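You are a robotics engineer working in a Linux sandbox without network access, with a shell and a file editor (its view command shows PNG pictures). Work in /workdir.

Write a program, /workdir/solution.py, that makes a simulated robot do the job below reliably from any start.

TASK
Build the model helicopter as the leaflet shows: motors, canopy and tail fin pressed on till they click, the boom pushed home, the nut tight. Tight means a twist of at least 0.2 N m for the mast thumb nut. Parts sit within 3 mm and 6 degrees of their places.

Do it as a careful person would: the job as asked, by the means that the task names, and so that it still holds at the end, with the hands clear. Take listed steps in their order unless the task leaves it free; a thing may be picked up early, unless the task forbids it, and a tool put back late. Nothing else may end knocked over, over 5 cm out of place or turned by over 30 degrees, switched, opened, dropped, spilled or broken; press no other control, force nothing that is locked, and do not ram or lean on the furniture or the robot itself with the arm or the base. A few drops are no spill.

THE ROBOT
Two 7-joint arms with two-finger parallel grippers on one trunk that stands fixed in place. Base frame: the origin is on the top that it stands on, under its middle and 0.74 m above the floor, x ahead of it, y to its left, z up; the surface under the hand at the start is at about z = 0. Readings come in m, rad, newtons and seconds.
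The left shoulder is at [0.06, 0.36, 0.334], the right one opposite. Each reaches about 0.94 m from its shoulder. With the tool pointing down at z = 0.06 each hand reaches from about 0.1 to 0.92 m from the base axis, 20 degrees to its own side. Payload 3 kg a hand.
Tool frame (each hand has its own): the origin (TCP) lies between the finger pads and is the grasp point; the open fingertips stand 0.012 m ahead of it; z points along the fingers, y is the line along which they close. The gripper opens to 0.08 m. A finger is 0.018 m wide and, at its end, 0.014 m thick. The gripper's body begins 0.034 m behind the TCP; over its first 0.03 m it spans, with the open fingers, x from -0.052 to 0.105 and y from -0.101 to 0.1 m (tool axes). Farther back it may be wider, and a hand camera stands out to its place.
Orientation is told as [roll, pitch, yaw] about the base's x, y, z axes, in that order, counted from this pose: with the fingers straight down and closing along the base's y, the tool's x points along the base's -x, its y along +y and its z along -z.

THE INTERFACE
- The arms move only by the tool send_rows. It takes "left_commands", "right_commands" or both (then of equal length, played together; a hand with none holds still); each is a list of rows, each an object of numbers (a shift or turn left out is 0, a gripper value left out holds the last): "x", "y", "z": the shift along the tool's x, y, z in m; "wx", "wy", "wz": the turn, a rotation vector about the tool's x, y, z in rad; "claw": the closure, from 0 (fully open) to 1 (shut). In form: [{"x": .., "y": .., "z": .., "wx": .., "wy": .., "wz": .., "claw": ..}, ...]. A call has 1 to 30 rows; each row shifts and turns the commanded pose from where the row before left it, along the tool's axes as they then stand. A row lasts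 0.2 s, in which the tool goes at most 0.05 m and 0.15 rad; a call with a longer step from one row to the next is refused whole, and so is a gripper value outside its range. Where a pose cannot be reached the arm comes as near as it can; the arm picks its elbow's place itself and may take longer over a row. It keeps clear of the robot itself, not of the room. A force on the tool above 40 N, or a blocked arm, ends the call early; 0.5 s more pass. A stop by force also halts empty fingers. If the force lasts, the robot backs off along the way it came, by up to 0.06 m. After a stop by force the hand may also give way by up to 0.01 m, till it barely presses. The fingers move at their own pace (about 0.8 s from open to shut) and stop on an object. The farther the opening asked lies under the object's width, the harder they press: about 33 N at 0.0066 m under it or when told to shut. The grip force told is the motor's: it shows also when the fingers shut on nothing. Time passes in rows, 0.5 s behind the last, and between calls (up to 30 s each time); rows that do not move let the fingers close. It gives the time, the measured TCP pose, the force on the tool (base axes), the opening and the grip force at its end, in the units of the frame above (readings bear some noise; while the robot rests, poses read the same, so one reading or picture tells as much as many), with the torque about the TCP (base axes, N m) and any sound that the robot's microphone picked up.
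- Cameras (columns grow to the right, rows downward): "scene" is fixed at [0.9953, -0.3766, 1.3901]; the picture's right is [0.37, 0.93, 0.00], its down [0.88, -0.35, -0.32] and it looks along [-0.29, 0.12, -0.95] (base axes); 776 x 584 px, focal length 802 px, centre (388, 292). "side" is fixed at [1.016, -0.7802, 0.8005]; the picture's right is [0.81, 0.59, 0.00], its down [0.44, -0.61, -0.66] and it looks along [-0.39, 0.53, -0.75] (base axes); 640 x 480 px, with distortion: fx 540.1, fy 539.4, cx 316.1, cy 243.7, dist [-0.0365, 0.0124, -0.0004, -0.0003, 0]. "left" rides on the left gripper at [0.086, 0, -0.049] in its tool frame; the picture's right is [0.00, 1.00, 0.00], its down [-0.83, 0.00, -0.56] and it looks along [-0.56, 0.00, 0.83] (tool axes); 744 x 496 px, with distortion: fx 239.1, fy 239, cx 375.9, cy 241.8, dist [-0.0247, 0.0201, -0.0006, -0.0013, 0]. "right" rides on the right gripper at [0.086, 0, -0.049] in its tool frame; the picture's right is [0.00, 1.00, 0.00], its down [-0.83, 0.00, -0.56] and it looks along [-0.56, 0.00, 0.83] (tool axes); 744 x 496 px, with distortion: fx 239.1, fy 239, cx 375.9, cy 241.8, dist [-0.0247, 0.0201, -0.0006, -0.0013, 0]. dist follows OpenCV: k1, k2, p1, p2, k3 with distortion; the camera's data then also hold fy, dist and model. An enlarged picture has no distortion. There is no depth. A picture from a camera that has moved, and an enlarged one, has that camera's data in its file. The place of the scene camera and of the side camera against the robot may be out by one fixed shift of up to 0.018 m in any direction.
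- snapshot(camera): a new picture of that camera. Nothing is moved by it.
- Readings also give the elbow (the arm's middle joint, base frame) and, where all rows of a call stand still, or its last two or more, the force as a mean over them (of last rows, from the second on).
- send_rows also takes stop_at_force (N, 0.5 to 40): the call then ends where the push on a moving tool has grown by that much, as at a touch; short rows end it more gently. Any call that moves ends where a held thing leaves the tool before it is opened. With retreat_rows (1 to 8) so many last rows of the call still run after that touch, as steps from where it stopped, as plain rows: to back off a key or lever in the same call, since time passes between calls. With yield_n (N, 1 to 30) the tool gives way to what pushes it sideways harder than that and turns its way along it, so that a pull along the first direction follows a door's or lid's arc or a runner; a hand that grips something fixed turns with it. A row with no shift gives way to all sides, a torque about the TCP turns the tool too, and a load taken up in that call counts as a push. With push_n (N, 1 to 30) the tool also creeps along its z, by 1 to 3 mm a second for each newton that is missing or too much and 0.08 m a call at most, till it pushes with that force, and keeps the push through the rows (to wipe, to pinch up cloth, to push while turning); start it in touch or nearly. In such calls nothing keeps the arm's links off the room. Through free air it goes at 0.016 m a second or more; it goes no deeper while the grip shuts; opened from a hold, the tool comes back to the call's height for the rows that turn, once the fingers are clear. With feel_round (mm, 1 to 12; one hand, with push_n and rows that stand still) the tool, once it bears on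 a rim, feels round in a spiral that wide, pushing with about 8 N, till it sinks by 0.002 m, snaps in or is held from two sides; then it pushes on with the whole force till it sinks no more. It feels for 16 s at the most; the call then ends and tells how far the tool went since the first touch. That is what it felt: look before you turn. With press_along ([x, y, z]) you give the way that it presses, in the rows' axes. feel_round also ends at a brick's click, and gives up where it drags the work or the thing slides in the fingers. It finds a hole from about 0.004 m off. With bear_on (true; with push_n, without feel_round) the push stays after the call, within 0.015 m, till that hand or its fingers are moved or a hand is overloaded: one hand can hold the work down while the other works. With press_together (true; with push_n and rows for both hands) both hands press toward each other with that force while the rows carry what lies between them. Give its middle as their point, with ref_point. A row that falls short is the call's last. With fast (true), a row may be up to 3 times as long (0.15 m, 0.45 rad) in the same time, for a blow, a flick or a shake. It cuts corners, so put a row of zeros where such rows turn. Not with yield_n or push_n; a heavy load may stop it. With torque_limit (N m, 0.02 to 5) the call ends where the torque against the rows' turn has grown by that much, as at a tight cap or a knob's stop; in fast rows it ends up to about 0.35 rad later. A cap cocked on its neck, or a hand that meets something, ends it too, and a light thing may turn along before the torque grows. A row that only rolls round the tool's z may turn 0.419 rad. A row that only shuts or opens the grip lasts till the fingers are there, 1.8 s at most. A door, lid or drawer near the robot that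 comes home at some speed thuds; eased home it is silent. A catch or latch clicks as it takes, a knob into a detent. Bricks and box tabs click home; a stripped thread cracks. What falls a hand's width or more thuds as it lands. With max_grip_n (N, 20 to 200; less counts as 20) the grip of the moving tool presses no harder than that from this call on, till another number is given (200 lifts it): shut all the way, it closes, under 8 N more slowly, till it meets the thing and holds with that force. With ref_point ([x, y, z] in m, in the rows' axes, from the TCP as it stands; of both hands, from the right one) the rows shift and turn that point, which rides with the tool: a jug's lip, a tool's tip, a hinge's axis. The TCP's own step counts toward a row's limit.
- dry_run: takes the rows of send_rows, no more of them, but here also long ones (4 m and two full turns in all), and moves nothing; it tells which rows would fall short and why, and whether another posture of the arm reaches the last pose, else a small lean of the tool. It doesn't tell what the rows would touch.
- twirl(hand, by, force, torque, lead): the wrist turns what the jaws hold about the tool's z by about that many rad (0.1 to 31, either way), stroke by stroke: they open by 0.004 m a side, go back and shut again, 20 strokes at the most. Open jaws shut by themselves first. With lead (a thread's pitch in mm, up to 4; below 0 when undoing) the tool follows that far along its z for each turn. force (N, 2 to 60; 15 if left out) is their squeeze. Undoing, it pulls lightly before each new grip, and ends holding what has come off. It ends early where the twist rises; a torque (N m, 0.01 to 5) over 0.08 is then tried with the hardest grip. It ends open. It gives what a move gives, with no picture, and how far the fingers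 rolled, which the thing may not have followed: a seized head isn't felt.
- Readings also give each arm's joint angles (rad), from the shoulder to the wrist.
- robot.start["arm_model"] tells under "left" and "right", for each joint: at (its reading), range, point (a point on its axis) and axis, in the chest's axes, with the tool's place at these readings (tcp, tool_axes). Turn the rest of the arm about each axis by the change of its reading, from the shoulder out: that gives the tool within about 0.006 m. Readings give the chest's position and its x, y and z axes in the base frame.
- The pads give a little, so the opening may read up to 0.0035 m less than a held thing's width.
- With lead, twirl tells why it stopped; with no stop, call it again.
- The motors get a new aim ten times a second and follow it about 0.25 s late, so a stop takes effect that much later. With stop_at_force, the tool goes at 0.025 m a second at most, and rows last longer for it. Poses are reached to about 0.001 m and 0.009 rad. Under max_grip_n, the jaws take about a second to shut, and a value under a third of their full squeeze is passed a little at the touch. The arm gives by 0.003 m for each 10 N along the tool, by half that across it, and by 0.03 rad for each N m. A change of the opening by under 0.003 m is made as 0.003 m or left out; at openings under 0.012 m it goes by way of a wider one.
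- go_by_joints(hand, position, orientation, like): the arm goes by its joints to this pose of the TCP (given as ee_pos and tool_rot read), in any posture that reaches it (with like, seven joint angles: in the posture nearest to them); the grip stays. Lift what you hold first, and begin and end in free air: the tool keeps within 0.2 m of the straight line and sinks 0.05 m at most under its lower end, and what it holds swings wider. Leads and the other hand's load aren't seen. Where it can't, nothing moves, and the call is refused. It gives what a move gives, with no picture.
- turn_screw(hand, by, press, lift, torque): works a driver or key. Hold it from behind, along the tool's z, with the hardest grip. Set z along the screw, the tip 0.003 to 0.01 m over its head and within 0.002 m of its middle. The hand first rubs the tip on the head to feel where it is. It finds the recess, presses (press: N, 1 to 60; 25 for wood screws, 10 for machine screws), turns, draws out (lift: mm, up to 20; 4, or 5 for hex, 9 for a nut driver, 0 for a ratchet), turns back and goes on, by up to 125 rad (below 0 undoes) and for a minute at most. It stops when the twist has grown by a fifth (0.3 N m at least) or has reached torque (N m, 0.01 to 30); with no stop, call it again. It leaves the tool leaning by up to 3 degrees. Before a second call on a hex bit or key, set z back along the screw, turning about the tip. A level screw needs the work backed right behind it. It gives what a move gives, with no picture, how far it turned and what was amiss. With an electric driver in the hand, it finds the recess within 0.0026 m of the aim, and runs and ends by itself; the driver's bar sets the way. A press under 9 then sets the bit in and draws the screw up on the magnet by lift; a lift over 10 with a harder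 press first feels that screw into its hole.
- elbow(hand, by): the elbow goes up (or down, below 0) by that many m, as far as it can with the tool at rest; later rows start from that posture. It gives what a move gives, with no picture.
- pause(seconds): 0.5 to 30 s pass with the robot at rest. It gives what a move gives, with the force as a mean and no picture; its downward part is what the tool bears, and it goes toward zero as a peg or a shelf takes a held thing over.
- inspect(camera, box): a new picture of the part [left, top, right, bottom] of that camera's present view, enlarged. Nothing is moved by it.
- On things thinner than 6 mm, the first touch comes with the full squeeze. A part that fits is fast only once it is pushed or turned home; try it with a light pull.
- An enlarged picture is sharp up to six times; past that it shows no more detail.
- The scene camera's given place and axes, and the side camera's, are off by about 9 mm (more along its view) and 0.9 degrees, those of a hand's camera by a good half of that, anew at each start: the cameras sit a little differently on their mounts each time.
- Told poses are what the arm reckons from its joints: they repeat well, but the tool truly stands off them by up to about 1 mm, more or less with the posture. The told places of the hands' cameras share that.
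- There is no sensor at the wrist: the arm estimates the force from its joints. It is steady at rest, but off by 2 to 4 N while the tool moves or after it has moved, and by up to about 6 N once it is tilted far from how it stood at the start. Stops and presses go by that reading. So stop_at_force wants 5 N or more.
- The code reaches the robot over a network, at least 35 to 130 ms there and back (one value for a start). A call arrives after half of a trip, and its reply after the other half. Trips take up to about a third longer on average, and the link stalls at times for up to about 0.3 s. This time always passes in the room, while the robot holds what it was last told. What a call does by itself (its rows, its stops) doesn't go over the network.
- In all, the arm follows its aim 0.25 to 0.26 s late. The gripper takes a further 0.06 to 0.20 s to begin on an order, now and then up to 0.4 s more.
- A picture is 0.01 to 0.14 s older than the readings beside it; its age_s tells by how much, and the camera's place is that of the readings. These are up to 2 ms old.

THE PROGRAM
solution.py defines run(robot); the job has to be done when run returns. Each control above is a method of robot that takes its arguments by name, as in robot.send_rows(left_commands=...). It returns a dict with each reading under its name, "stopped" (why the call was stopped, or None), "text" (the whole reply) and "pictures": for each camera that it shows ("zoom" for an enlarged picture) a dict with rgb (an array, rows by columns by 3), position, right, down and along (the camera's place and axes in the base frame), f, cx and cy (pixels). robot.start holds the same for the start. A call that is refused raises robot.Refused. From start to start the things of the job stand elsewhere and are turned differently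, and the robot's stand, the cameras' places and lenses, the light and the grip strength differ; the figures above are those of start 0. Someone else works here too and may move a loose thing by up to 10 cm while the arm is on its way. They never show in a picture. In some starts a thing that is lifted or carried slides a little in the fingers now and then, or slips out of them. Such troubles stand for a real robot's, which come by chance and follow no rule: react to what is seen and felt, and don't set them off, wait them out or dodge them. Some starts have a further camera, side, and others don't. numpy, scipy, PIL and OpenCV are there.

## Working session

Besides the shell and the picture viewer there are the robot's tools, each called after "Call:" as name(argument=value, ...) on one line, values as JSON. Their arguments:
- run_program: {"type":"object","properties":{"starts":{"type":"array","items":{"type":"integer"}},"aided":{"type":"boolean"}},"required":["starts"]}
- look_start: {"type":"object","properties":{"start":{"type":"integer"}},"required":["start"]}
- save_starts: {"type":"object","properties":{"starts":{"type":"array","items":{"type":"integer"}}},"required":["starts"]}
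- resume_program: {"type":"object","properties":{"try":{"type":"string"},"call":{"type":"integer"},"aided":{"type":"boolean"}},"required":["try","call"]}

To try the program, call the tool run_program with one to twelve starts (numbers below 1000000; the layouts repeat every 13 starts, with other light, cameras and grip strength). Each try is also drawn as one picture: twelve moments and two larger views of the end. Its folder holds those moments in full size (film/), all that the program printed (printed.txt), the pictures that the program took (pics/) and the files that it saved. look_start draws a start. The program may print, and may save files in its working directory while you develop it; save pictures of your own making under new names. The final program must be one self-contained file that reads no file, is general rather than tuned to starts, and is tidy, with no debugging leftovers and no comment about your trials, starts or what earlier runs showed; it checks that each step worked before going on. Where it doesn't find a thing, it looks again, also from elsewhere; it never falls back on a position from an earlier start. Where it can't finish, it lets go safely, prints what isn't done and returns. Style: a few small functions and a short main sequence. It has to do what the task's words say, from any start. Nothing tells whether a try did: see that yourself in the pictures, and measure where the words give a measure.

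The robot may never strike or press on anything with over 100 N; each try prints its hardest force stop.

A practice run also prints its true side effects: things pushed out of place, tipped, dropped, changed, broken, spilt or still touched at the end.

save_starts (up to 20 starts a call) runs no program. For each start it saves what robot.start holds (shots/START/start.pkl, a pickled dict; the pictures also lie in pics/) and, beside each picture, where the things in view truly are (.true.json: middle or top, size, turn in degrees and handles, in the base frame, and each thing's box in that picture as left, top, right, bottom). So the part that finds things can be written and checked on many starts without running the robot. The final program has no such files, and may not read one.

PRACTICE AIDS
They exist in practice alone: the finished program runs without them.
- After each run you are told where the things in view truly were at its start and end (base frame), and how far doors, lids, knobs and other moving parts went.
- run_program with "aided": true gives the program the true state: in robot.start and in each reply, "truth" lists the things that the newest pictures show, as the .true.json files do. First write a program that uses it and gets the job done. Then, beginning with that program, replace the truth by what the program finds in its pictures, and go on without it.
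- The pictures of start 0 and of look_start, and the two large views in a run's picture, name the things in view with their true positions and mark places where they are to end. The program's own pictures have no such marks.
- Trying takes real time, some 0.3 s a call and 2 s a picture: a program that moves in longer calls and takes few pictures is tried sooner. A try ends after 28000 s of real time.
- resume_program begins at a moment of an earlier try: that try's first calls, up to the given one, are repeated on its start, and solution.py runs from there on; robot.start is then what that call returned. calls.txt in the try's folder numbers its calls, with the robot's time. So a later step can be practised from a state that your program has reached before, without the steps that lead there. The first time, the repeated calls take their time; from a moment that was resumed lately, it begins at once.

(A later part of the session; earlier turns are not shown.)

```bash
cd /workdir; cat src/c_see.py
```

```text
# ---------------------------------------------------------------- pictures

class Picture:
    """An undistorted picture from a camera at a known pose, with the things that block its view."""

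    def __init__(self, data, pose, blockers=()):
        self.rgb, self.f, self.centre = data['rgb'], data['f'], np.array([data['cx'], data['cy']])
        self.pose, self.blockers = pose, list(blockers)
        self.size = np.array(self.rgb.shape[1::-1])
        self.smooth = cv2.GaussianBlur(np.sqrt(self.rgb.astype(np.float32) + 10), (0, 0), 0.8)

    def project(self, points):
        x, y, z = np.moveaxis(apply(inv(self.pose), points), -1, 0)
        scale = self.f / np.maximum(z, 1)
        return np.stack([x * scale + self.centre[0], y * scale + self.centre[1]], -1)

    def at(self, image, points, *layer):
        column, row = np.moveaxis(self.project(points), -1, 0).astype(int)
        return image[(row.clip(0, self.size[1] - 1), column.clip(0, self.size[0] - 1), *layer)]

    def sample(self, image, pixels):
        return cv2.remap(image, (pixels - 0.5).astype(np.float32), None, cv2.INTER_CUBIC,
                         borderMode=cv2.BORDER_REPLICATE)

    def edges(self, shape, pose):
        """The shape's edge points in view, their pixels and the edges' normals in the picture."""
        points, tangents = shape.outline(pose, self.pose[:3, 3], self.blockers)
        pixels = self.project(points)
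        normals = unit(self.project(points + 0.1 * tangents) - pixels)[:, ::-1] * (-1, 1)
        inside = ((pixels > 4) & (pixels < self.size - 4)).all(1)
        return points[inside], pixels[inside], normals[inside]

    def misses(self, pixels, normals, reach):
        """How far along each normal the likeliest edge lies, in pixels; NaN where there is none."""
        steps = np.arange(-reach - 2, reach + 2.1, 0.5)
        line = pixels[:, None] + steps[:, None] * normals[:, None]
        profile = sum(self.sample(self.smooth, line + k * normals[:, None, ::-1] * (-1, 1)) for k in (-1.5, 0, 1.5))
        slope, steps = norm(profile[:, 4:] - profile[:, :-4], axis=2) / 3, steps[3:-3]
        before, here, after = slope[:, :-2], slope[:, 1:-1], slope[:, 2:]
        merit = (here >= before) * (here > after) * (here > 0.35) * np.sqrt(here) * np.exp(-(steps / reach) ** 2)
        found = steps + 0.25 * (before - after) / np.minimum(before - 2 * here + after, -1e-6)
        return np.where(merit.max(1) > 0, found[np.arange(len(found)), merit.argmax(1)], np.nan)

    def agreement(self, shape, pose, shifts, slack):
        """For each shift of the pose, the share of the shape's edges that the picture shows within the slack."""
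        points, _, normals = self.edges(shape, pose)
        if not len(points):
            return np.zeros(len(shifts))
        some = slice(None, None, len(points) // 200 + 1)
        sector = np.round(np.arctan2(normals[some, 1], normals[some, 0]) / np.pi * 8).astype(int) % 8
        radius = max(1, slack * self.f / apply(inv(self.pose), points)[:, 2].mean())
        nearness = np.exp(-0.5 * (np.arange(256) / radius) ** 2)
        return np.concatenate([nearness[self.at(self.edge_distances, points[some] + few[:, None], sector)].mean(1)
                               for few in batches(shifts)])

    def edge_distances(self):
        """The distance to the nearest edge, for each pixel and each of eight directions."""
        dx, dy = (cv2.Sobel(self.smooth, cv2.CV_32F, *order, scale=0.25) for order in ((1, 0), (0, 1)))
        xx, xy, yy = (dx * dx).sum(2), (dx * dy).sum(2), (dy * dy).sum(2)
        strength, angle = np.sqrt(xx + yy), np.arctan2(2 * xy, xx - yy)
        edge = (strength > 0.5) & (strength > 1.2 * cv2.blur(strength, (5, 5)))
        blank = ((~edge | (np.cos(angle - k * np.pi / 4) < 0.75)).astype(np.uint8) for k in range(8))
        return np.dstack([cv2.convertScaleAbs(cv2.distanceTransform(mask, cv2.DIST_L2, 3).clip(0, 255)) for mask in blank])


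def search(views, pose, spans, step):
    """The pose nearby whose edges the (picture, shape) views show best, and how well, from 0 to 1.

    The six spans are shifts along the pose's axes and turns about them, told as ways of the shape's rim.
    """
    shifts = grid(spans[:3], step) @ pose[:3, :3].T
    poses = [pose @ frame(turn=np.degrees(way / views[0][1].radius)) for way in grid(spans[3:], step)]
    scores = np.array([np.mean([picture.agreement(shape, turned, shifts, 0.7 * step) for picture, shape in views], 0)
                       for turned in poses])
    turn, shift = np.unravel_index(scores.argmax(), scores.shape)
    return frame(shifts[shift]) @ poses[turn], scores.max()


def refine(views, pose, expected, doubt):
    """Fits a pose to the edges in the views; doubt is how far each of its six values may stray from the expected.

    Returns the pose and the share of the edges that were found.
    """
    outlines = [(picture, *picture.edges(shape, pose)[::2]) for picture, shape in views]
    outlines = [(picture, apply(inv(pose), points), normals) for picture, points, normals in outlines if len(points)]
    if not outlines:
        return pose, 0.0
    for reach in (8, 6, 4, 3, 2, 2):
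        slopes, misses = [], []
        for picture, points, normals in outlines:
            pixels, seen = picture.project(apply(pose, points)), inv(picture.pose) @ pose
            across = np.c_[normals * picture.f, -(normals * (pixels - picture.centre)).sum(1)]
            pull = across / apply(seen, points)[:, 2:] @ seen[:3, :3]
            slopes.append(np.c_[pull, np.radians(np.cross(points, pull))])
            misses.append(picture.misses(pixels, normals, reach))
        misses = np.concatenate(misses)
        slope, miss = np.concatenate(slopes)[np.isfinite(misses)], misses[np.isfinite(misses)]
        back, trust, step = inv(pose) @ expected, 1 / np.square(doubt), np.zeros(6)
        for _ in range(8):
            weighted = slope.T * 0.2 / (1 + ((miss - slope @ step) / (0.25 * reach)) ** 2)
            step = np.linalg.solve(weighted @ slope + np.diag(trust),
                                   weighted @ miss + trust * np.r_[back[:3, 3], turn_of(back)])
        pose = pose @ frame(step[:3], step[3:])
    return pose, np.sum(np.abs(miss) < 1.2) / len(misses)


def match(views, expected, spans, doubt, step=2.0):
    """Searches coarsely, then finely, and fits."""
    pose, _ = search(views, expected, spans, step)
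    pose, _ = search(views, pose, np.minimum(spans, step), step / 3)
    return refine(views, pose, expected, doubt)


class TopView(Picture):
    """Pictures from one place, joined into one that shows an area of the table from straight above."""

    def __init__(self, tiles, corner, size, scale=0.55):
        eye, (rows, columns) = tiles[0].pose[:3, 3], np.int32(np.divide(size, scale))
        corners = np.float32([(0, 0), (columns, 0), (columns, rows), (0, rows)])
        ground = np.c_[corners[:, ::-1] * scale + corner, [MAT] * 4]
        rgb = np.zeros((rows, columns, 3), np.float32)
        for tile in tiles:
            warp = cv2.getPerspectiveTransform(np.float32(tile.project(ground) - 0.5), corners - 0.5)
            colours = cv2.warpPerspective(tile.rgb, warp, (columns, rows), None, cv2.INTER_CUBIC, cv2.BORDER_REPLICATE)
            inside = cv2.warpPerspective(np.pad(np.ones(tile.size[::-1] - 4, np.uint8), 2), warp, (columns, rows)) > 0
            both = inside & rgb.any(2)
            gain = np.median(rgb[both] / (colours[both] + 0.5), axis=0) if both.any() else 1
            rgb[inside] = (colours[inside] + np.float32(0.5)) * np.float32(gain)
        cy, cx = (eye[:2] - corner) / scale
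        super().__init__(dict(rgb=rgb, f=(eye[2] - MAT) / scale, cx=cx, cy=cy), level(*eye, 90) @ frame(turn=(180, 0, 0)))

    def balance(self, mat):
        """Tells each pixel's colour against that at the given points of the mat."""
        logs = np.log(cv2.GaussianBlur(self.rgb, (0, 0), 1) + 8)
        pixels = self.project(mat)
        logs -= np.median(self.at(logs, mat[((pixels > 0) & (pixels < self.size)).all(1)]), axis=0)
        self.tones = np.dstack([logs.mean(2), logs[..., 0] - logs[..., 1], logs[..., 2] - logs[..., 1]])
        self.unclaimed = np.pad(np.ones(self.size[::-1] - 2, np.uint8), 1)

    def claim(self, shape, pose):
        """Takes a thing that has been found out of the further search."""
        for body in shape.bodies:
            outline = cv2.convexHull(self.project(apply(pose, body.reshape(-1, 3))).astype(np.int32))
            cv2.fillConvexPoly(self.unclaimed, outline, 0)

    def likeness(self, part):
        """How much each pixel has the part's colour, from 0 to 1."""
        spread = 0.04 + 0.3 * norm(part.colour[1:])
        return np.exp(-0.5 * np.square((self.tones - np.float32(part.colour)) / np.float32((0.33, spread, spread))).sum(2))

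    def candidates(self, part, rest, places):
        """The few poses at which the part's colour best fills its outline, each with that merit."""
        like = self.likeness(part) * self.unclaimed
        paint = Shape([apply(rest, body) for body in part.painted])
        some = np.random.default_rng(0).choice(len(paint.points), 60)
        points, outward = paint.points[some], unit(paint.faces[some].sum(1) * (1, 1, 0))
        places = places[self.at(cv2.dilate(like, np.ones((75, 75), np.uint8)), places + points.mean(0) * (0, 0, 1)) > 0.5]
        yaws = np.linspace(0, part.period, int(np.radians(part.period) * part.radius / 6) + 1, endpoint=False)
        merits = np.zeros((len(yaws), len(places)))
        for merit, yaw in zip(merits, yaws):
            for offset, weight in ((-2, 1), (5, -0.5)):
                samples = apply(level(yaw=yaw), points - points.mean(0) + offset * outward) + points.mean(0) * (0, 0, 1)
                merit += weight * np.concatenate([self.at(like, few[:, None] + samples).mean(1) for few in batches(places)])
        for _ in range(10 if len(places) else 0):
            turn, place = np.unravel_index(merits.argmax(), merits.shape)
            yield level(*places[place], yaws[turn]) @ frame(points.mean(0) * (-1, -1, 0)) @ rest, merits.max()
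            merits[np.ix_(np.cos(np.radians(yaws - yaws[turn])) > 0.95, norm(places - places[place], axis=1) < 12)] = -1


def find(views, part, places, last_seen=None):
    """The likeliest pose of a part that stands at one of the places, and its merit from 0 to 1."""
    def climb(view, pose, filled):
        for span, step in ((8, 2), (4.5, 1.5), (1, 1)):
            pose, agreed = search([(view, part)], pose, (span, span, 0, 0, 0, span * bool(part.period)), step)
        return agreed * filled ** 0.5, pose

    found = [(0, None)] + [climb(view, last_seen, 0.6) for view in views if last_seen is not None]
    if max(merit for merit, _ in found) < 0.45:
        for view in views:
            options = view.candidates(part, level(z=part.rests if last_seen is None else 0), places)
            found += [climb(view, *option) for option in options if option[1] > 0.15]
    return max(found, key=lambda option: option[0])[::-1]


def merits_of(views, likes, part, poses, slack):
    """For each of many poses, how well the views that cover it show the part's colour and its edges."""
    some = np.random.default_rng(0).choice(len(part.points), 400)
    paint = np.random.default_rng(0).choice(part.paint, 40)
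    turns, places = poses[:, :3, :3].transpose(0, 2, 1), poses[:, None, :3, 3]
    points, paint, tangents = part.points[some] @ turns + places, paint @ turns + places, part.tangents[some] @ turns
    total, covering = 0, 0
    for view, like in zip(views, likes):
        sight = (turns @ (view.pose[:3, 3] - places).transpose(0, 2, 1))[..., 0]
        front, back = (sight @ part.faces[some, side].T > 0 for side in (0, 1))
        which, edge = np.nonzero((front != back) | (part.sharp[some] & front))
        shown = points[which, edge]
        along = view.project(shown + tangents[which, edge]) - view.project(shown)
        sector = np.round(np.arctan2(along[:, 1], along[:, 0]) / np.pi * 8 + 4).astype(int) % 8
        nearness = np.exp(-0.5 * (view.at(view.edge_distances, shown, sector) / (slack / 0.55)) ** 2)
        agreed = np.bincount(which, nearness, len(poses)) / (np.bincount(which, None, len(poses)) + 3)
        inside = (np.abs(view.project(paint.mean(1)) / view.size - 0.5) < 0.48).all(1)
        total, covering = total + inside * agreed * view.at(like, paint).mean(1) ** 0.5, covering + inside
    return total / np.maximum(covering, 2)


def find_fallen(views, part, board, last_seen):
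    """The likeliest pose, in any attitude, and its merit: random poses are shaken less and less, and the best kept."""
    random, middle = np.random.default_rng(), part.painted[0].mean((0, 1))
    likes = [view.likeness(part) * (0.4 + 0.6 * view.unclaimed.astype(np.float32)) for view in views]
    places = apply(board, random.uniform((-165, -460, 0), (220, 460, 100), (400000, 3)))
    weights = np.sort([view.at(cv2.blur(like, (9, 9)), places) for view, like in zip(views, likes)], 0)[-2] ** 3 + 1e-9
    poses = np.tile(np.eye(4), (4000, 1, 1))
    poses[:, :3, :3] = Rotation.from_euler('zxz', random.uniform(0, 360, (4000, 3)) * (1, 0, 1) + np.outer(
        random.choice((0, 0, 20, 70, 90, 90, 180), 4000), (0, 1, 0)), degrees=True).as_matrix()
    poses[:, :3, 3] = random.choice(places, 4000, p=weights / weights.sum()) - poses[:, :3, :3] @ middle
    poses[:40], poses[40:80] = last_seen, at_rest(part, last_seen)
    centre = part.points.mean(0)
    arms = np.array([norm(np.cross(part.points - centre, axis), axis=1).max() for axis in np.eye(3)])
    for slack, count in ((5, 4000), (3.5, 1200), (2.5, 400), (1.5, 150), (1, 50)):
        poses = poses[:count]
        merits = merits_of(views, likes, part, poses, slack)
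        for _ in range(min(150, 30000 // count)):
            sizes = slack * np.exp(random.normal(0, 0.8, (count, 1)))
            steps = np.tile(np.eye(4), (count, 1, 1))
            steps[:, :3, :3] = Rotation.from_rotvec(random.normal(0, sizes / arms)).as_matrix()
            steps[:, :3, 3] = centre - steps[:, :3, :3] @ centre
            tried = poses @ steps
            tried[:, :3, 3] += random.normal(0, sizes * (0.6, 0.6, 1.5))
            tried[:, 2, 3] -= ((tried[:, 2, :3] @ part.corners.T).min(1) + tried[:, 2, 3]).clip(max=0)
            gained = merits_of(views, likes, part, tried, slack)
            poses[gained > merits], merits = tried[gained > merits], np.maximum(merits, gained)
        on_board = apply(inv(board), poses[:, :3, 3])[:, 0] > -170
        merits *= on_board * (1 - norm(poses[:, :2, 3] - last_seen[:2, 3], axis=1) / 2500 + poses[:, 2, 2] / 30)
        poses = poses[np.argsort(-merits)]
    return poses[0], merits.max()
```

```bash
cd /workdir; cat src/d_arm.py src/e_plan.py
```

```text
# ---------------------------------------------------------------- the arms

PALM, BODY = Shape(HAND[:1], 20), Shape(HAND, 20)
WRIST = Shape([apply(level(88, yaw=90), rod([(53, -50), (53, 110), (35, 130)]))], 20)


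@functools.cache
def jaws(opening):
    return Shape(fingers(opening), 20)


def grip_pose(place, heading, lean):
    """Tool pose with the camera's side toward the heading and the fingers leaning that way."""
    return level(*place, heading) @ frame(turn=(180, 0, 0)) @ frame(turn=(0, lean, 0))


def heading_of(tool):
    return np.degrees(np.arctan2(tool[0, 1], -tool[1, 1]))


def camera_pose(data):
    pose = frame(1000 * np.array(data['position']))
    pose[:3, :3] = Rotation.from_matrix(np.c_[data['right'], data['down'], data['along']]).as_matrix()
    return pose


def rows_along(poses):
    steps = (inv(a) @ b for a, b in zip(poses, poses[1:]))
    return [dict(zip(('x', 'y', 'z', 'wx', 'wy', 'wz'), np.r_[s[:3, 3] / 1000, np.radians(turn_of(s))].tolist()))
            for s in steps]


class Arm:
    """One arm with its gripper and hand camera."""

    def __init__(self, robot, side):
        self.robot, self.side, self.reply = robot, side, robot.start
        self.lens = robot.start['pictures'][side]
        self.least_heading = -75 if side == 'left' else 25
        self.mount, self.correction = inv(self.pose) @ camera_pose(self.lens), np.eye(4)
        self.shoulder = 1000 * np.add(robot.start['arm_model'][side]['point'][0], robot.start['chest position'])
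        self.parking = grip_pose((430, self.shoulder[1] * 1.35 - 110, 340), 180, 0)
        self.aim, self.unloaded, self.clicked = self.pose, self.force, False
        self.other = None
        self.part = self.width = None       # the name of what it carries, and the opening that holds it
        self.taken = self.held = None       # the load's pose against the tool: as grasped, and as last seen
        self.source = None                  # the pose in which the load was found
        self.steadies = None                # the step whose part it holds still

    @property
    def pose(self):
        pose = frame(1000 * np.array(self.reply[self.side + '_ee_pos']))
        pose[:3, :3] = Rotation.from_euler('xyz', self.reply[self.side + '_tool_rot']).as_matrix() * (-1, 1, -1)
        return pose

    @property
    def opening(self):
        return 1000 * self.reply[self.side + '_opening']

    @property
    def force(self):
        return np.array(self.reply[self.side + '_ft_force'])

    def shapes(self):
        """The hand and its load, each with its pose against the tool."""
        load = [(PARTS[self.part], self.held)] if self.part else []
        return [(jaws(round(self.opening)), np.eye(4)), *load]

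    def bulk(self, pose):
        """The gripper's body and the wrist, which stands out toward the elbow, each with its pose against the tool."""
        elbow = self.shoulder + (apply(pose, (0, 0, -210)) - self.shoulder) * (0.4, 0.4, 0) + (0, 0, 240)
        x, y, _ = apply(inv(pose), elbow)
        return [(BODY, np.eye(4)), (WRIST, level(z=-210, yaw=np.degrees(np.arctan2(y, x))))]

    def heading(self, pose):
        """The pose's heading, counted within the range through which this wrist can roll."""
        return (heading_of(pose) - self.least_heading) % 360 + self.least_heading

    def path(self, goals, step=45, swing_step=7.5):
        """Poses at most a row apart that lead from the present aim through the goals."""
        poses = [self.aim]
        for goal in goals:
            here = poses[-1]
            shift, swing = goal[:3, 3] - here[:3, 3], self.heading(goal) - self.heading(here)
            tilt = turn_of(inv(level(yaw=swing) @ here) @ goal)
            count = int(max(norm(shift) / step, np.hypot(swing, norm(tilt)) / swing_step)) + 1
            for share in np.arange(1, count + 1) / count:
                poses.append(level(*(here[:3, 3] + share * shift), share * swing) @ frame(-here[:3, 3]) @ here
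                             @ frame(turn=share * tilt))
        return poses

    def reaches(self, *goals):
        self.other.make_way()
        reply = self.robot.dry_run(**{self.side + '_commands': rows_along(self.path(goals, 1000, 80))})
        return 'every row is in reach' in reply['text']

    def send(self, rows, **options):
        """Plays rows and tells why they were stopped, if they were."""
        for first in range(0, len(rows), 30):
            self.reply = self.robot.send_rows(**{self.side + '_commands': rows[first:first + 30]}, **options)
            self.clicked |= bool(re.search('heard.*(snap|click)', self.reply['text']))
            lost = self.part and abs(self.opening - self.width) > 2.5
            if self.reply['stopped'] or lost:
                self.aim = self.pose
                if lost:
                    self.width = self.opening
                    raise Trouble(f'the {self.part} slipped in the fingers')
                return self.reply['stopped']

    def follow(self, *goals, step=45, **options):
        rows, self.aim = rows_along(self.path(goals, step)), goals[-1]
        return self.send(rows, **options)

    def catch_up(self):
        """Draws the aim toward the measured pose, and tells how far the two were apart."""
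        miss = inv(self.aim) @ self.pose
        apart = max(norm(miss[:3, 3]), 2 * norm(turn_of(miss)))
        gain = 1 if apart > 2.5 else 0.6
        self.aim = self.aim @ frame(gain * miss[:3, 3], gain * turn_of(miss))
        return apart

    def move(self, *goals, **options):
        """Moves through free air and makes sure of the arrival."""
        for _ in range(3):
            stopped = self.follow(*goals, **options)
            apart, goals = self.catch_up(), goals[-1:]
            if not stopped and apart < 2.5:
                return
            if stopped or apart > 25 or 'leant' in self.reply['text']:
                break
        raise Trouble(f'the {self.side} arm did not get where it should ({stopped or "out of reach"})')

    def settle(self, goal, tip=(0, 0, 0)):
        """Moves to a pose and corrects till a point that rides with the tool stands close to its place."""
        for _ in range(5):
            self.move(goal, step=15)
            if norm(apply(goal, tip) - apply(self.pose, tip)) < 0.5:
                break
        self.unloaded = self.force

    def rise(self, height):
        """Goes straight up to a height, or as far as the arm reaches."""
        if height > self.aim[2, 3] + 2:
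            self.follow(level(z=height - self.aim[2, 3]) @ self.aim)
            self.catch_up()

    def make_way(self):
        """Goes to its own side, unless it holds something."""
        if not (self.part or self.steadies) and norm(self.aim[:3, 3] - self.parking[:3, 3]) > 10:
            self.rise(300)
            self.move(self.parking)

    def open_to(self, width, **options):
        self.send([{'claw': float(np.clip(1 - width / 80, 0, 1))}], **options)

    def bear(self, way, force, stroke=8):
        """Creeps along a straight line till the tool pushes that hard, or till something clicks."""
        start, self.clicked = self.pose, False
        outward = unit((start[:3, 3] - self.shoulder) * (1, 1, 0))      # a downward push makes the arm give this way
        for _ in range(25):
            felt, gone = self.force - self.unloaded, (self.pose - start)[:3, 3]
            push, drift = -felt @ way, 0.08 * felt - gone
            if abs(force - push) < 1.5 or self.clicked or abs(gone @ way) > stroke:
                break
            step = 0.3 * np.clip(force - push, -6, 6) * (way + 0.3 * way[2] * (push > 2) * outward)
            if self.follow(frame(step + drift - (drift @ way) * way) @ self.aim):
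                break

    def relax(self):
        """Gives way till the tool no longer pushes on anything."""
        for _ in range(8):
            felt = self.force - self.unloaded
            if norm(felt) < 3:
                break
            self.follow(frame(felt * (0.2, 0.2, 0.3)) @ self.aim)
        self.aim = self.pose

    def feel_in(self, way, force):
        """Feels round for the hole that the load has missed, and pushes it in."""
        self.send([{}] * 10, push_n=force, press_along=(self.aim[:3, :3].T @ way).tolist(), feel_round=2.5)
        self.relax()

    def twist(self, torque):
        """Gives what lies between the fingers one stroke with the hardest grip; tells whether it withstood the torque."""
        start = self.aim
        self.open_to(0)
        stopped = self.send([{'wz': 0.04}] * 16, torque_limit=torque)
        self.aim = self.pose
        self.open_to(34)
        self.move(start)
        return 'torque' in (stopped or '')

    def look(self, points, margin=8):
        """An enlarged picture of the points."""
        size, f = np.array(self.lens['rgb'].shape[1::-1]), self.lens['f']
        seen = apply(inv(self.pose @ self.mount @ self.correction), points)
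        pixels = seen[:, :2] / seen[:, 2:].clip(20) * f + (self.lens['cx'], self.lens['cy'])
        low, high = pixels.min(0).clip(0, size), pixels.max(0).clip(0, size)
        half = size / 2 * np.clip(((high - low + 2 * margin * f / seen[:, 2].clip(20).min()) / size).max(), 1 / 6, 1)
        middle = np.clip((low + high) / 2, half, size - half)
        window = np.r_[middle - half, middle + half].round().astype(int).tolist()
        data = self.robot.inspect(camera=self.side, box=window)['pictures']['zoom']
        picture = Picture(data, camera_pose(data) @ self.correction)
        picture.tool = camera_pose(data) @ inv(self.mount)
        picture.blockers = [(PALM, picture.tool), (jaws(round(self.opening)), picture.tool)]
        return picture

    def calibrate(self):
        """Finds how the camera sits on its mount from pictures of the fingers, if need be against another ground."""
        self.rise(330)
        for _ in range(2):
            views = []
            for width in (12, 44, 80):
                self.open_to(width)
                shape = Shape(fingers(self.opening))
                picture = self.look(apply(self.pose, shape.points), 16)
                picture.pose, picture.blockers = CAMERA, []
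                views.append((picture, shape))
            pose, share = match(views, np.eye(4), (24, 24, 24, 0, 0, 0), (9, 9, 9, 1, 1, 1))
            if share > 0.4:
                self.correction = inv(self.mount) @ inv(pose) @ CAMERA
                return
            self.make_way()
        raise Trouble(f'the {self.side} camera does not show the fingers clearly')

    def overview(self, x, y):
        """A view from above of the table around a place."""
        self.other.make_way()
        self.rise(330)
        self.move(grip_pose((x, y, 330), 180, 15))
        self.send([{}])
        corners = [(x + dx, y + dy) for dx in (-250, 0) for dy in (-380, 0)]
        tiles = [self.look(box(a, a + 250, b, b + 380, MAT, MAT)[0], 5) for a, b in corners]
        return TopView(tiles, corners[0], (500, 760))


# ---------------------------------------------------------------- the bench

class Bench:
    """What is known of the board and of the things on it."""

    def __init__(self, robot):
        self.arms = [Arm(robot, side) for side in ('left', 'right')]
        self.arms[1].other, self.arms[0].other = self.arms
        self.loose = {}             # poses in the base frame, the chassis among them
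        self.fitted = {}            # poses in the chassis frame
        self.lost = {}              # where the parts were last that have fallen or are not found
        self.home = set()           # the parts that are pressed home or tight
        self.board = self.pegs = None
        self.refused = robot.Refused

    def clock(self):
        return max(arm.reply['clock'] for arm in self.arms)

    def poses(self):
        return {**self.loose, **{name: self.loose['chassis'] @ seat for name, seat in self.fitted.items()}}

    def model(self, without=None):
        """The bodies of the helicopter as far as it is built."""
        return PARTS['chassis'].bodies + [apply(seat, body) for name, seat in self.fitted.items() if name != without
                                          for body in PARTS[name].bodies]

    def overviews(self, aside):
        """Views of the board, shifted along it by aside, with two more around each lost part."""
        ys = [160, -380] + [np.clip(pose[1, 3], -400, 200) + dy for pose in self.lost.values() for dy in (-70, 70)]
        views = [self.nearest_arm((560, y + aside)).overview(560, y + aside) for y in sorted(ys, reverse=True)]
        if self.board is None:
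            edges = [(view, BOARD) for view in views]
            board, share = match(edges, level(560, -110, MAT), (120, 300, 0, 0, 0, 120), (99, 99, 0.1, 0.01, 0.01, 9), 5)
            if share < 0.35:
                raise Trouble('the board is not in view')
            self.board = board
        for view in views:
            view.balance(apply(self.board, grid((150, 400, 0), 10)))
        return views

    def survey(self, aside):
        """Finds the helicopter and the loose parts from above."""
        views, places = self.overviews(aside), apply(self.board, grid((165, 420, 0), 3.5))
        parts = {**PARTS, 'chassis': Part(BLACK, 360, PARTS['chassis'].painted, self.model()[1:])}
        if self.fitted:
            edges = [(view, parts['chassis']) for view in views]
            self.loose['chassis'], _ = search(edges, self.loose['chassis'], (110, 110, 0, 0, 0, 50), 5)
        for name in [name for name in parts if name not in self.fitted and name not in self.lost]:
            pose, merit = find(views, parts[name], places, self.loose.get(name))
            if merit > 0.3:
                self.loose[name] = pose
            elif name not in self.loose:
                raise Trouble(f'the {name} is not to be seen')
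            for view in views:
                view.claim(parts[name], self.loose[name])
        for name in list(self.lost):
            self.seek(name, views)
        if self.pegs is None:
            self.pegs = np.concatenate([apply(self.loose[name], part.points[::20]) for name, part in PARTS.items()])

    def seek(self, name, views):
        """Finds a lost part, however it lies."""
        part = PARTS[name]
        pose, merit = find_fallen(views, part, self.board, self.lost[name])
        if merit < 0.25:
            raise Trouble(f'the {name} is not to be seen')
        edges = [(view, part) for view in views]
        pose, share = refine(edges, pose, pose, (2, 2, 2, 4, 4, 4))
        if not part.period:
            pose = pose @ level(yaw=np.degrees(np.arctan2(pose[2, 1], pose[2, 0])))
        flat = at_rest(part, pose)
        up = np.abs(flat[2, :3])
        flat, flat_share = refine(edges, flat, flat, (*(3 - 2.98 * up), *(0.01 + 4 * up)))
        self.loose[name] = at_rest(part, flat) if flat_share > 0.85 * share else pose
        del self.lost[name]

    def obstacles(self, without=None):
        """Points on the things and under them, and on a slope behind the board that stands for the leaflet."""
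        slope = [(-170 - 0.5 * (z + MAT), y, z) for y in range(-540, 541, 12) for z in range(0, 270, 12)]
        things = np.concatenate([apply(pose, PARTS[name].points[::3])
                                 for name, pose in self.poses().items() if name != without])
        return np.concatenate([apply(self.board, slope), things, *(things[::4] * (1, 1, k) for k in (0.3, 0.55, 0.8))])

    def room(self, shapes, pose, obstacles):
        """The gap that (shape, offset) pairs leave to the obstacles and the mat, up to 30."""
        gaps = [30]
        for shape, offset in shapes:
            corners = np.concatenate([body.reshape(-1, 3) for body in shape.bodies])
            near = apply(inv(pose @ offset), obstacles)
            near = near[((near > corners.min(0) - 30) & (near < corners.max(0) + 30)).all(1)]
            gaps += [shape.distance(near) if len(near) else 30, apply(pose @ offset, corners)[:, 2].min() - MAT]
        return min(gaps)

    def awkwardness(self, arm, pose, opening, obstacles):
        """Grows as the hand nears other things, the end of the arm's reach or the end of the wrist's roll."""
        if opening > 80 or abs(arm.heading(pose) - arm.least_heading - 180) > 165:
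            return np.inf
        body, tips = (self.room(shapes, pose, obstacles) for shapes in (arm.bulk(pose), [(jaws(round(opening)), np.eye(4))]))
        if body < 1.5 or tips < 0.3:
            return np.inf
        wrist = apply(pose, (0, 0, -207)) - arm.shoulder
        bearing = np.degrees(np.arctan2(wrist[1], wrist[0]))
        roll, inward = arm.heading(pose) - bearing - 160, -np.sign(arm.shoulder[1]) * bearing
        return (np.exp(-body / 8) * 4 + np.exp(-tips / 3) + np.exp((norm(wrist) - 700) / 40) + (roll / 140) ** 4
                + np.exp((inward - 42) / 5))

    def grips(self, step, arms, pose):
        """The arms, and the poses of their tools against a part, raised where the fingers would touch the mat."""
        for arm, lean, heading in itertools.product(arms, step.leans, step.headings):
            tool = pose @ frame(step.hold, step.tip) @ grip_pose((0, 0, 0), heading, lean)
            if tool[2, 2] < -0.5:
                yield arm, inv(pose) @ level(z=max(0, MAT + 0.7 + np.abs(tool[2, :3]) @ (9, 25, 12) - tool[2, 3])) @ tool

    def best_grip(self, step, arms, opening=None):
        """The least awkward arm and grip for a part where it is."""
        pose, obstacles = self.poses()[step.name], self.obstacles(step.name)
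        options = [(self.awkwardness(arm, pose @ grip, width_of(step.name, grip) + SPARE if opening is None else opening,
                                     obstacles), arm, grip) for arm, grip in self.grips(step, arms, pose)]
        for arm, grip in ranked(options)[:20]:
            if arm.reaches(level(z=100) @ pose @ grip, pose @ grip):
                return arm, grip
        raise Trouble(f'no hand can get at the {step.name}')

    def deliveries(self, step, start):
        """The ways to hold a part, taken as it lies at start, at its seat: (awkwardness, arm, grip, seat, width)."""
        base, obstacles, options = level(z=drop_of(step)) @ self.loose['chassis'], self.obstacles(step.name), []
        period = PARTS[step.name].period or 45
        if has_fallen(start):
            step = step.lying(start, 5)._replace(leans=(-34, -28, -22), headings=(0,))
            base, period = level(z=5) @ base, 15 if step.name == 'fin' else period
        for arm, grip in self.grips(step, self.workers(step), start):
            width = width_of(step.name, grip)
            seats = [step.seat @ level(yaw=turn) for turn in range(0, 360, period)]
            costs = [self.awkwardness(arm, base @ seat @ grip, width + SPARE, obstacles) for seat in seats]
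            options.append((min(costs), arm, grip, seats[np.argmin(costs)], width))
        return [option for option in options if option[0] < np.inf]

    def transfers(self, start, deliveries, obstacles):
        """The deliveries of a part that stands at start, with the awkwardness of taking it added."""
        return [(cost + self.awkwardness(arm, start @ grip, width + SPARE, obstacles), arm, grip, seat)
                for cost, arm, grip, seat, width in deliveries]

    def plan(self, step):
        """The arm, grip and seat that take a part to its place least awkwardly, or None."""
        start, base, up = self.loose[step.name], level(z=drop_of(step)) @ self.loose['chassis'], level(z=120)
        options = self.transfers(start, self.deliveries(step, start), self.obstacles(step.name))
        for arm, grip, seat in ranked(options)[:20]:
            if arm.reaches(up @ start @ grip, start @ grip, up @ start @ grip, up @ base @ seat @ grip, base @ seat @ grip):
                return arm, grip, seat

    def nearest_arm(self, place):
        return min(self.arms, key=lambda arm: norm(arm.shoulder[:2] - place))

    def workers(self, step):
        """The arms that may do a step: if one has to steady the model, the other."""
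        if not step.steady:
            return self.arms
        leftward = (self.loose['chassis'] @ step.seat)[1, 3] > self.poses()[step.steady.name][1, 3]
        return self.arms[:1] if leftward else self.arms[1:]

    def free_spot(self, arm, step):
        """A pose on the bare mat at which the hand can leave its load and take it up again well."""
        part, obstacles = PARTS[arm.part], self.obstacles()
        rest = at_rest(part, arm.source)
        rest[:3, 3] = 0, 0, rest[2, 3] - MAT
        taken = cKDTree(np.r_[obstacles, self.pegs, apply(self.board, BOARD.points)][:, :2])
        poses = [self.board @ level(*place, yaw) @ rest for place in grid((120, 360, 0), 30) for yaw in range(0, 360, 45)]
        crowding = [np.exp(-taken.query(apply(pose, part.points[::25])[:, :2])[0].min() / 15)
                    + norm(pose[:3, 3] - arm.aim[:3, 3]) / 2000 for pose in poses]
        deliveries, options = self.deliveries(step, poses[0]), []
        for k in np.argsort(crowding)[:100]:
            now = self.awkwardness(arm, level(z=2) @ poses[k] @ inv(arm.held), arm.opening + SPARE, obstacles)
            again = self.transfers(poses[k], deliveries[::len(deliveries) // 12 + 1], obstacles) if now < np.inf else []
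            options.append((3 * crowding[k] + min(now, 100) + min([50] + [option[0] for option in again]), poses[k]))
        for pose, in ranked(options)[:10]:
            if arm.reaches(level(z=60) @ pose @ inv(arm.held), pose @ inv(arm.held)):
                return pose
        raise Trouble(f'there is no place to put the {arm.part} down')

    def viewpoint(self, arm, hover, entry, way):
        """A pose near the hover from which the camera sees the entry clearly and about along the way in."""
        probes, obstacles, options = entry + grid((10, 10, 10), 5), self.obstacles(), []
        for offset in itertools.product((-75, -50, -25, 0), (-25, 0, 25), (10, 40, 70)):
            pose = frame(apply(level(yaw=heading_of(hover)), offset)) @ hover
            seen = apply(inv(pose @ CAMERA), probes)
            shown = (np.abs(seen[:, :2]) < seen[:, 2:] * (1.3, 0.85)).all(1)
            for shape, at in [(PALM, np.eye(4)), *arm.shapes()]:
                shown &= ~shape.hides(apply(inv(pose @ at), probes), (inv(at) @ CAMERA)[:3, 3])
            slant = np.arccos(unit(entry - (pose @ CAMERA)[:3, 3]) @ way)
            tight = max(0, 10 - self.room(arm.bulk(pose) + arm.shapes(), pose, obstacles))
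            options.append((tight - shown.mean() + 0.4 * slant + norm(offset) / 500, pose))
        return min(options, key=lambda option: option[0])[1]

    def clear_above(self, arm, pose, obstacles, needed=16):
        """The pose, raised till the hand and its load have the needed room."""
        while pose[2, 3] < 290 and self.room(arm.bulk(pose) + arm.shapes(), pose, obstacles) < needed:
            pose = level(z=12) @ pose
        return pose

    def travel(self, arm, goal):
        """Moves to a pose over the things on the way, with the other arm parked; a load goes gently and low."""
        arm.other.make_way()
        obstacles, ends = self.obstacles(), (arm.aim[2, 3], goal[2, 3])
        tight = self.room(arm.bulk(goal) + arm.shapes(), goal, obstacles) - 2
        poses = arm.path([level(z=ends[0] - ends[1]) @ goal], 20 if arm.part else 36)
        lifts = np.linspace(*[min(ends)] * 2 if arm.part else ends, len(poses)) - ends[0]
        heights = maximum_filter1d([
            self.clear_above(arm, level(z=lift) @ pose, obstacles, min(16, tight + norm((pose - goal)[:2, 3]) / 4))[2, 3]
            for pose, lift in zip(poses, lifts)], 3)
        heights = np.minimum(np.maximum.accumulate(heights), np.maximum.accumulate(heights[::-1])[::-1])
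        arm.move(*(level(z=height - ends[0]) @ pose for pose, height in zip(poses, heights)), goal)


def ranked(options):
    """The feasible ones of (cost, *choice) options, without their costs and the cheapest first."""
    return [option[1:] for option in sorted(options, key=lambda option: option[0]) if option[0] < np.inf]


def drop_of(step):
    """How far above its seat a part has to be let go for the mast to stay clear of the hand."""
    return max(0, step.depth - step.hold[2] - 90)
```

```bash
cd /workdir; cat src/f_work.py
```

```text
# ---------------------------------------------------------------- looking closely

def measure(arm, what, bodies, pose, pivot, reach, spans, doubt, blockers=()):
    """Looks at the bodies within reach of a pivot and corrects their pose; spans and doubt are in the pivot's axes."""
    shape = Shape([apply(inv(pivot) @ pose, body) for body in bodies], max(0.5, min(reach / 50, 2)), reach)
    picture = arm.look(apply(pivot, shape.points), max(spans[:3]) + 2)
    picture.blockers += blockers
    found, share = match([(picture, shape)], pivot, spans, doubt)
    if share < 0.25:
        raise Trouble(f'the {what} is not where it was')
    return found @ inv(pivot) @ pose, picture


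def locate_part(bench, arm, name, point, turn=10):
    """Corrects the pose of a loose part by a look around a point; turn is how far its rim may have gone round."""
    part, pose = PARTS[name], bench.loose[name]
    turn *= bool(part.period or pose[2, 2] < 0.98)
    height, tilt = (0.3, 0.02) if (part.stances @ pose[2, :3]).max() > 0.99999 else (1.5, 3)
    bench.loose[name], _ = measure(arm, name, part.bodies, pose, frame(point), 70, (10, 10, 0, 0, 0, turn),
                                   (5, 5, height, tilt, tilt, turn + 0.02))


def glance(bench, name):
    """Finds from nearby which way a small part is turned."""
    part, (x, y, z) = PARTS[name], bench.loose[name][:3, 3]
    arm = bench.nearest_arm((x, y))
    bench.travel(arm, bench.clear_above(arm, grip_pose((x - 30, y, 130), 180, 0), bench.obstacles()))
    locate_part(bench, arm, name, (x, y, z), max(10, np.radians(part.period / 2) * part.radius))


def locate_model(bench, arm, point, reach, without=None):
    """Corrects the pose of the helicopter by a look around a point: widely, or closely after that."""
    spans, doubt = ((12, 12, 0, 0, 0, 8), (5, 5, 0.5, 0.02, 0.02, 3)) if reach > 50 else (
        (2, 2, 0, 0, 0, 0), (1, 1, 0.02, 0.02, 0.02, 0.02))
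    blockers = [(PARTS[arm.part], arm.pose @ arm.held)] if arm.part else []
    blockers += [(PARTS[without], bench.poses()[without])] if without else []
    bench.loose['chassis'], _ = measure(arm, 'helicopter', bench.model(without), bench.loose['chassis'], frame(point),
                                        reach, spans, doubt, blockers)


def locate_load(arm, slid=12):
    """Corrects the pose of the carried part against the tool, as it may have slid or turned between the pads."""
    part, pads = PARTS[arm.part], level(*arm.pose[:3, 3], heading_of(arm.pose))
    turn = np.radians(15) * min(part.radius, 110) * bool(part.period)
    cocked = 8 * bool(part.period and has_fallen(arm.source))
    pose, picture = measure(arm, arm.part, part.bodies, arm.pose @ arm.taken, pads, 110 if part.period else 30,
                            (12, 0, slid, cocked, 6 if part.period else 2, turn),
                            (2, 0.2 + cocked / 4, slid / 8, 0.1 + cocked, 2, 10 if turn else 0.02))
    arm.held = inv(picture.tool) @ pose


def seen_in_place(bench, step, aside):
    """Tells by a look from above whether a part is at its seat, and notes how far short of it."""
    part, along = PARTS[step.name], np.abs(step.way)
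    x, y, _ = apply(bench.loose['chassis'] @ step.seat, part.points.mean(0))
    arm = bench.nearest_arm((x, y))
    bench.travel(arm, grip_pose((x - 35, y + aside, 250), 180, 0))
    locate_model(bench, arm, apply(bench.loose['chassis'], (*step.seat[:2, 3], 40)), 130, step.name)
    seat, model = bench.loose['chassis'] @ step.seat, (Shape(bench.model(step.name), 20), bench.loose['chassis'])
    with contextlib.suppress(Trouble):
        spans = (*(2 + max(8, step.slack) * along), 0, 0, 14 * bool(part.period))
        doubt = (*(0.4 + 3 * along), 0.5, 0.5, 5 if part.period else 0.02)
        miss = inv(seat) @ measure(arm, step.name, part.bodies, seat, seat, 200, spans, doubt, [model])[0]
        short = -miss[:3, 3] @ step.way
        if step.name == 'boom' and short > 1.5:
            bench.home.discard(step.name)
        if norm(miss[:3, 3] * (1 - along)) < 2.5 and abs(short) < max(5, step.slack) and norm(turn_of(miss)) < 5:
            bench.fitted[step.name] = step.seat if is_done(bench, step) else step.seat @ frame(short * along)
            return True
    return False


def is_done(bench, step):
    """Whether a part that is on the helicopter needs no more pressing or tightening."""
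    return step.name in bench.home or not (step.press or step.name == 'nut')


def check(bench, step):
    """Makes sure that a part sits in its place, with a second look from elsewhere if the first leaves a doubt."""
    if not any(seen_in_place(bench, step, aside) for aside in (0, 45)):
        if step.name not in bench.home:
            bench.lost[step.name] = bench.loose['chassis'] @ bench.fitted.pop(step.name)
        raise Trouble(f'the {step.name} does not sit right')
    if not is_done(bench, step):
        raise Trouble(f'the {step.name} is not fast')


# ---------------------------------------------------------------- handling

def approach(bench, arm, name, grip, opening):
    """Brings the hand to a pose against a part, corrected by a close look."""
    bench.travel(arm, level(z=45) @ bench.poses()[name] @ grip)
    arm.open_to(opening)
    point = (bench.poses()[name] @ grip)[:3, 3]
    if name in bench.loose:
        locate_part(bench, arm, name, point)
    else:
        locate_model(bench, arm, point, 100)
    goal = bench.poses()[name] @ grip
    arm.move(level(z=40) @ goal)
    arm.move(level(z=2) @ goal, step=5, stop_at_force=10)
    arm.settle(goal)


def grasp(bench, arm, name, grip):
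    width = width_of(name, grip)
    approach(bench, arm, name, grip, width + SPARE)
    arm.open_to(0)
    if not max(1, width - 4) < arm.opening < width + 2.5:
        raise Trouble(f'the fingers missed the {name}')


def take(bench, arm, name, grip):
    grasp(bench, arm, name, grip)
    arm.part, arm.width, arm.source = name, arm.opening, bench.loose.pop(name)
    arm.taken = arm.held = inv(grip)
    arm.move(level(z=30) @ arm.aim, step=10)


def release(arm):
    arm.part = None
    arm.open_to(arm.opening + SPARE)
    arm.move(level(z=30) @ arm.aim, step=10)


def put_down(bench, arm, step):
    """Leaves the carried part on a free spot of the mat."""
    spot = bench.free_spot(arm, step)
    bench.travel(arm, level(z=40) @ spot @ inv(arm.held))
    arm.follow(level(z=-2) @ spot @ inv(arm.held), step=2.5, stop_at_force=7)
    bench.loose[arm.part] = spot
    release(arm)


def steady(bench, step):
    """Has the other hand keep the helicopter still: held down by its canopy, or with its fin loosely between the pads."""
    for arm in set(bench.arms) - set(bench.workers(step)):
        if not arm.steadies:
            grasp(bench, arm, step.steady.name, bench.best_grip(step.steady, [arm])[1])
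            arm.steadies = step.steady
        if step.steady is NOSE:
            arm.send([{}])
            arm.bear(DOWN, 24)
        else:
            arm.open_to(17)


def let_go(bench):
    """Frees the hand that steadies the helicopter."""
    for arm in bench.arms:
        if arm.steadies:
            arm.send([{}])
            arm.relax()
            arm.steadies = None
            release(arm)
            arm.make_way()


def slide_on(bench, arm, step, way, seated):
    """Slides the carried part from just before its entry toward its seat; tells how far short it has stopped."""
    def gap():
        return (seated[:3, 3] - arm.pose[:3, 3]) @ way - drop_of(step)

    for goal, pace in ((max(step.depth - 7 - drop_of(step), 0), 1.2), (0, 4)):
        if gap() > goal + 1 and arm.follow(frame(-way * (goal + drop_of(step))) @ seated, step=pace, stop_at_force=9):
            break
    if gap() > min(step.slack, 4.5) and step.seat[:2, 3].any():
        steady(bench, step)
        arm.feel_in(way, 24 if step.name == 'boom' else 11)
    return gap()


def insert(bench, arm, step, seat):
    """Puts the carried part on the helicopter and lets go; where it is blocked, tries again a little aside."""
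    way = bench.loose['chassis'][:3, :3] @ step.way

    def tool_at(gap):
        return frame(-way * gap) @ bench.loose['chassis'] @ seat @ inv(arm.held)

    entry = (bench.loose['chassis'] @ seat)[:3, 3] - way * step.depth
    bench.travel(arm, bench.viewpoint(arm, tool_at(step.depth + 12), entry, way))
    steady(bench, step)
    locate_model(bench, arm, entry * (1, 1, 0) + (0, 0, 50), 130)
    locate_model(bench, arm, (bench.loose['chassis'] @ seat)[:3, 3] - way * step.depth, 30)
    bench.travel(arm, tool_at(step.depth + 12))
    for k in range(7):
        locate_load(arm)
        aside = frame(Rotation.from_rotvec(way * k * 2.4).apply(unit(np.cross(way, (1, 1, 1)))) * 0.65 * k ** 0.5)
        arm.settle(aside @ tool_at(step.depth + 3), arm.held[:3, 3])
        gap = slide_on(bench, arm, step, way, aside @ tool_at(0))
        if gap < step.slack:
            bench.fitted[step.name] = step.seat @ frame(np.abs(step.way) * max(0, gap))
            return release(arm)
        arm.move(frame(-way * (step.depth + 12 - drop_of(step) - gap)) @ arm.aim, step=10)
    raise Trouble(f'the {step.name} does not go on')


def shift(bench, step):
    """Takes a part from above, however it lies, to a place where it can be held as needed."""
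    anyhow = step.lying(bench.loose[step.name], 9) if has_fallen(bench.loose[step.name]) else step
    arm, grip = bench.best_grip(anyhow._replace(leans=(0, 20, 40), headings=SQUARE), bench.arms)
    take(bench, arm, step.name, grip)
    put_down(bench, arm, step)


def put_on(bench, step):
    """Takes a loose part to its seat, or else to a place from which it can be taken there."""
    part, upright = PARTS[step.name], bench.loose[step.name][2, 2]
    if upright < -0.7:
        raise Trouble(f'the {step.name} lies upside down')
    if part.radius < 55 and (part.period or upright < 0.98):
        glance(bench, step.name)
    plan = bench.plan(step)
    if not plan:
        return shift(bench, step)
    arm, grip, seat = plan
    take(bench, arm, step.name, grip)
    arm.clicked = False
    insert(bench, arm, step, seat)
    if step.clicks and arm.clicked:
        bench.home.add(step.name)
    elif step.name == 'fin' and has_fallen(arm.source):      # it stands on its peg now, but not yet the right way round
        bench.loose[step.name] = bench.loose['chassis'] @ seat
        del bench.fitted[step.name]
        let_go(bench)


def press(bench, step):
    """Presses a part home with the fingertips; shut on the fin's blade, they also set it straight."""
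    place, opening, force = step.press
    steady(bench, step)
    arm, grip = bench.best_grip(step._replace(hold=place, leans=step.leans[:1] if step.steady else (35,)),
                                bench.workers(step), opening)
    approach(bench, arm, step.name, grip, opening)
    start = arm.aim
    if step.name == 'fin':
        arm.open_to(0)
    arm.bear(bench.loose['chassis'][:3, :3] @ step.way, force, 5 + step.slack + 14 * bool(step.steady))
    if arm.clicked or not step.clicks:
        bench.home.add(step.name)
    if step.name == 'fin':
        arm.relax()
        arm.open_to(opening + 5)
    arm.move(start, level(z=40) @ start, step=10)


def tighten(bench, step):
    """Runs the nut down, then twists it with the hardest grip till the wrist feels that it is tight."""
    arm, grip = bench.best_grip(step._replace(headings=SQUARE), bench.workers(step))
    steady(bench, step)
    stiff = False
    for turns in range(0, 16, 2):
        approach(bench, arm, step.name, grip, 36)
        if (stiff or turns > 9) and sum(arm.twist(0.28) for _ in range(3)) > 1:
            bench.home.add(step.name)
            break
        arm.reply = arm.robot.twirl(hand=arm.side, by=4 * np.pi, lead=1.0, torque=0.2)
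        stiff, arm.aim = 'rose' in arm.reply['text'], arm.pose
        bench.fitted[step.name][2, 3] = max(step.seat[2, 3], bench.fitted[step.name][2, 3] - 2)
    arm.move(level(z=30) @ arm.aim, step=10)


# ---------------------------------------------------------------- the job

def fit(bench, step):
    for _ in range(3):
        if step.name not in bench.fitted:
            put_on(bench, step)
    if step.name not in bench.fitted:
        raise Trouble(f'no grip gets the {step.name} to its place')
    if not is_done(bench, step):
        (press if step.press else tighten)(bench, step)
    let_go(bench)
    check(bench, step)


def free_hands(bench, step):
    """Gets both hands empty and out of the way."""
    let_go(bench)
    for arm in bench.arms:
        name, arm.part = arm.part, None
        if name:
            arm.open_to(0)
            if arm.opening > 1:
                arm.part, arm.width = name, arm.opening
                arm.rise(arm.aim[2, 3] + 40)
                with contextlib.suppress(Trouble):
                    locate_load(arm, 40)
                put_down(bench, arm, step)
            bench.lost[name] = bench.loose.pop(name, arm.pose @ arm.held)
        if arm.aim[2, 3] < 240:
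            arm.open_to(arm.opening + SPARE)
        arm.rise(300)


def persist(bench, step):
    """Does a step; after a failure, looks over the board again, each time from elsewhere, and tries anew."""
    deadline = bench.clock() + 600
    for attempt, aside in enumerate((0, 0, 50, -50, 25, -25, 0, 50)):
        try:
            if attempt:
                free_hands(bench, step)
            if attempt > 1 and step.name in bench.loose:
                bench.lost[step.name] = bench.loose.pop(step.name)
            if attempt or bench.pegs is None:
                bench.survey(aside)
            return fit(bench, step)
        except (Trouble, bench.refused) as trouble:
            reason = trouble
        if bench.clock() > deadline:
            break
    raise Trouble(reason)


def withdraw(bench, step):
    """Empties and parks both hands."""
    for _ in range(3):
        with contextlib.suppress(Trouble, bench.refused):
            free_hands(bench, step)
            for arm in bench.arms:
                arm.make_way()
            return


def run(robot):
    bench, left = Bench(robot), list(STEPS)
    try:
        for arm in bench.arms:
            arm.calibrate()
        while left:
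            persist(bench, left[0])
            left.pop(0)
    except (Trouble, robot.Refused) as trouble:
        print(f'Not done: {", ".join(step.name for step in left)}; {trouble}.')
    withdraw(bench, left[0] if left else None)
```

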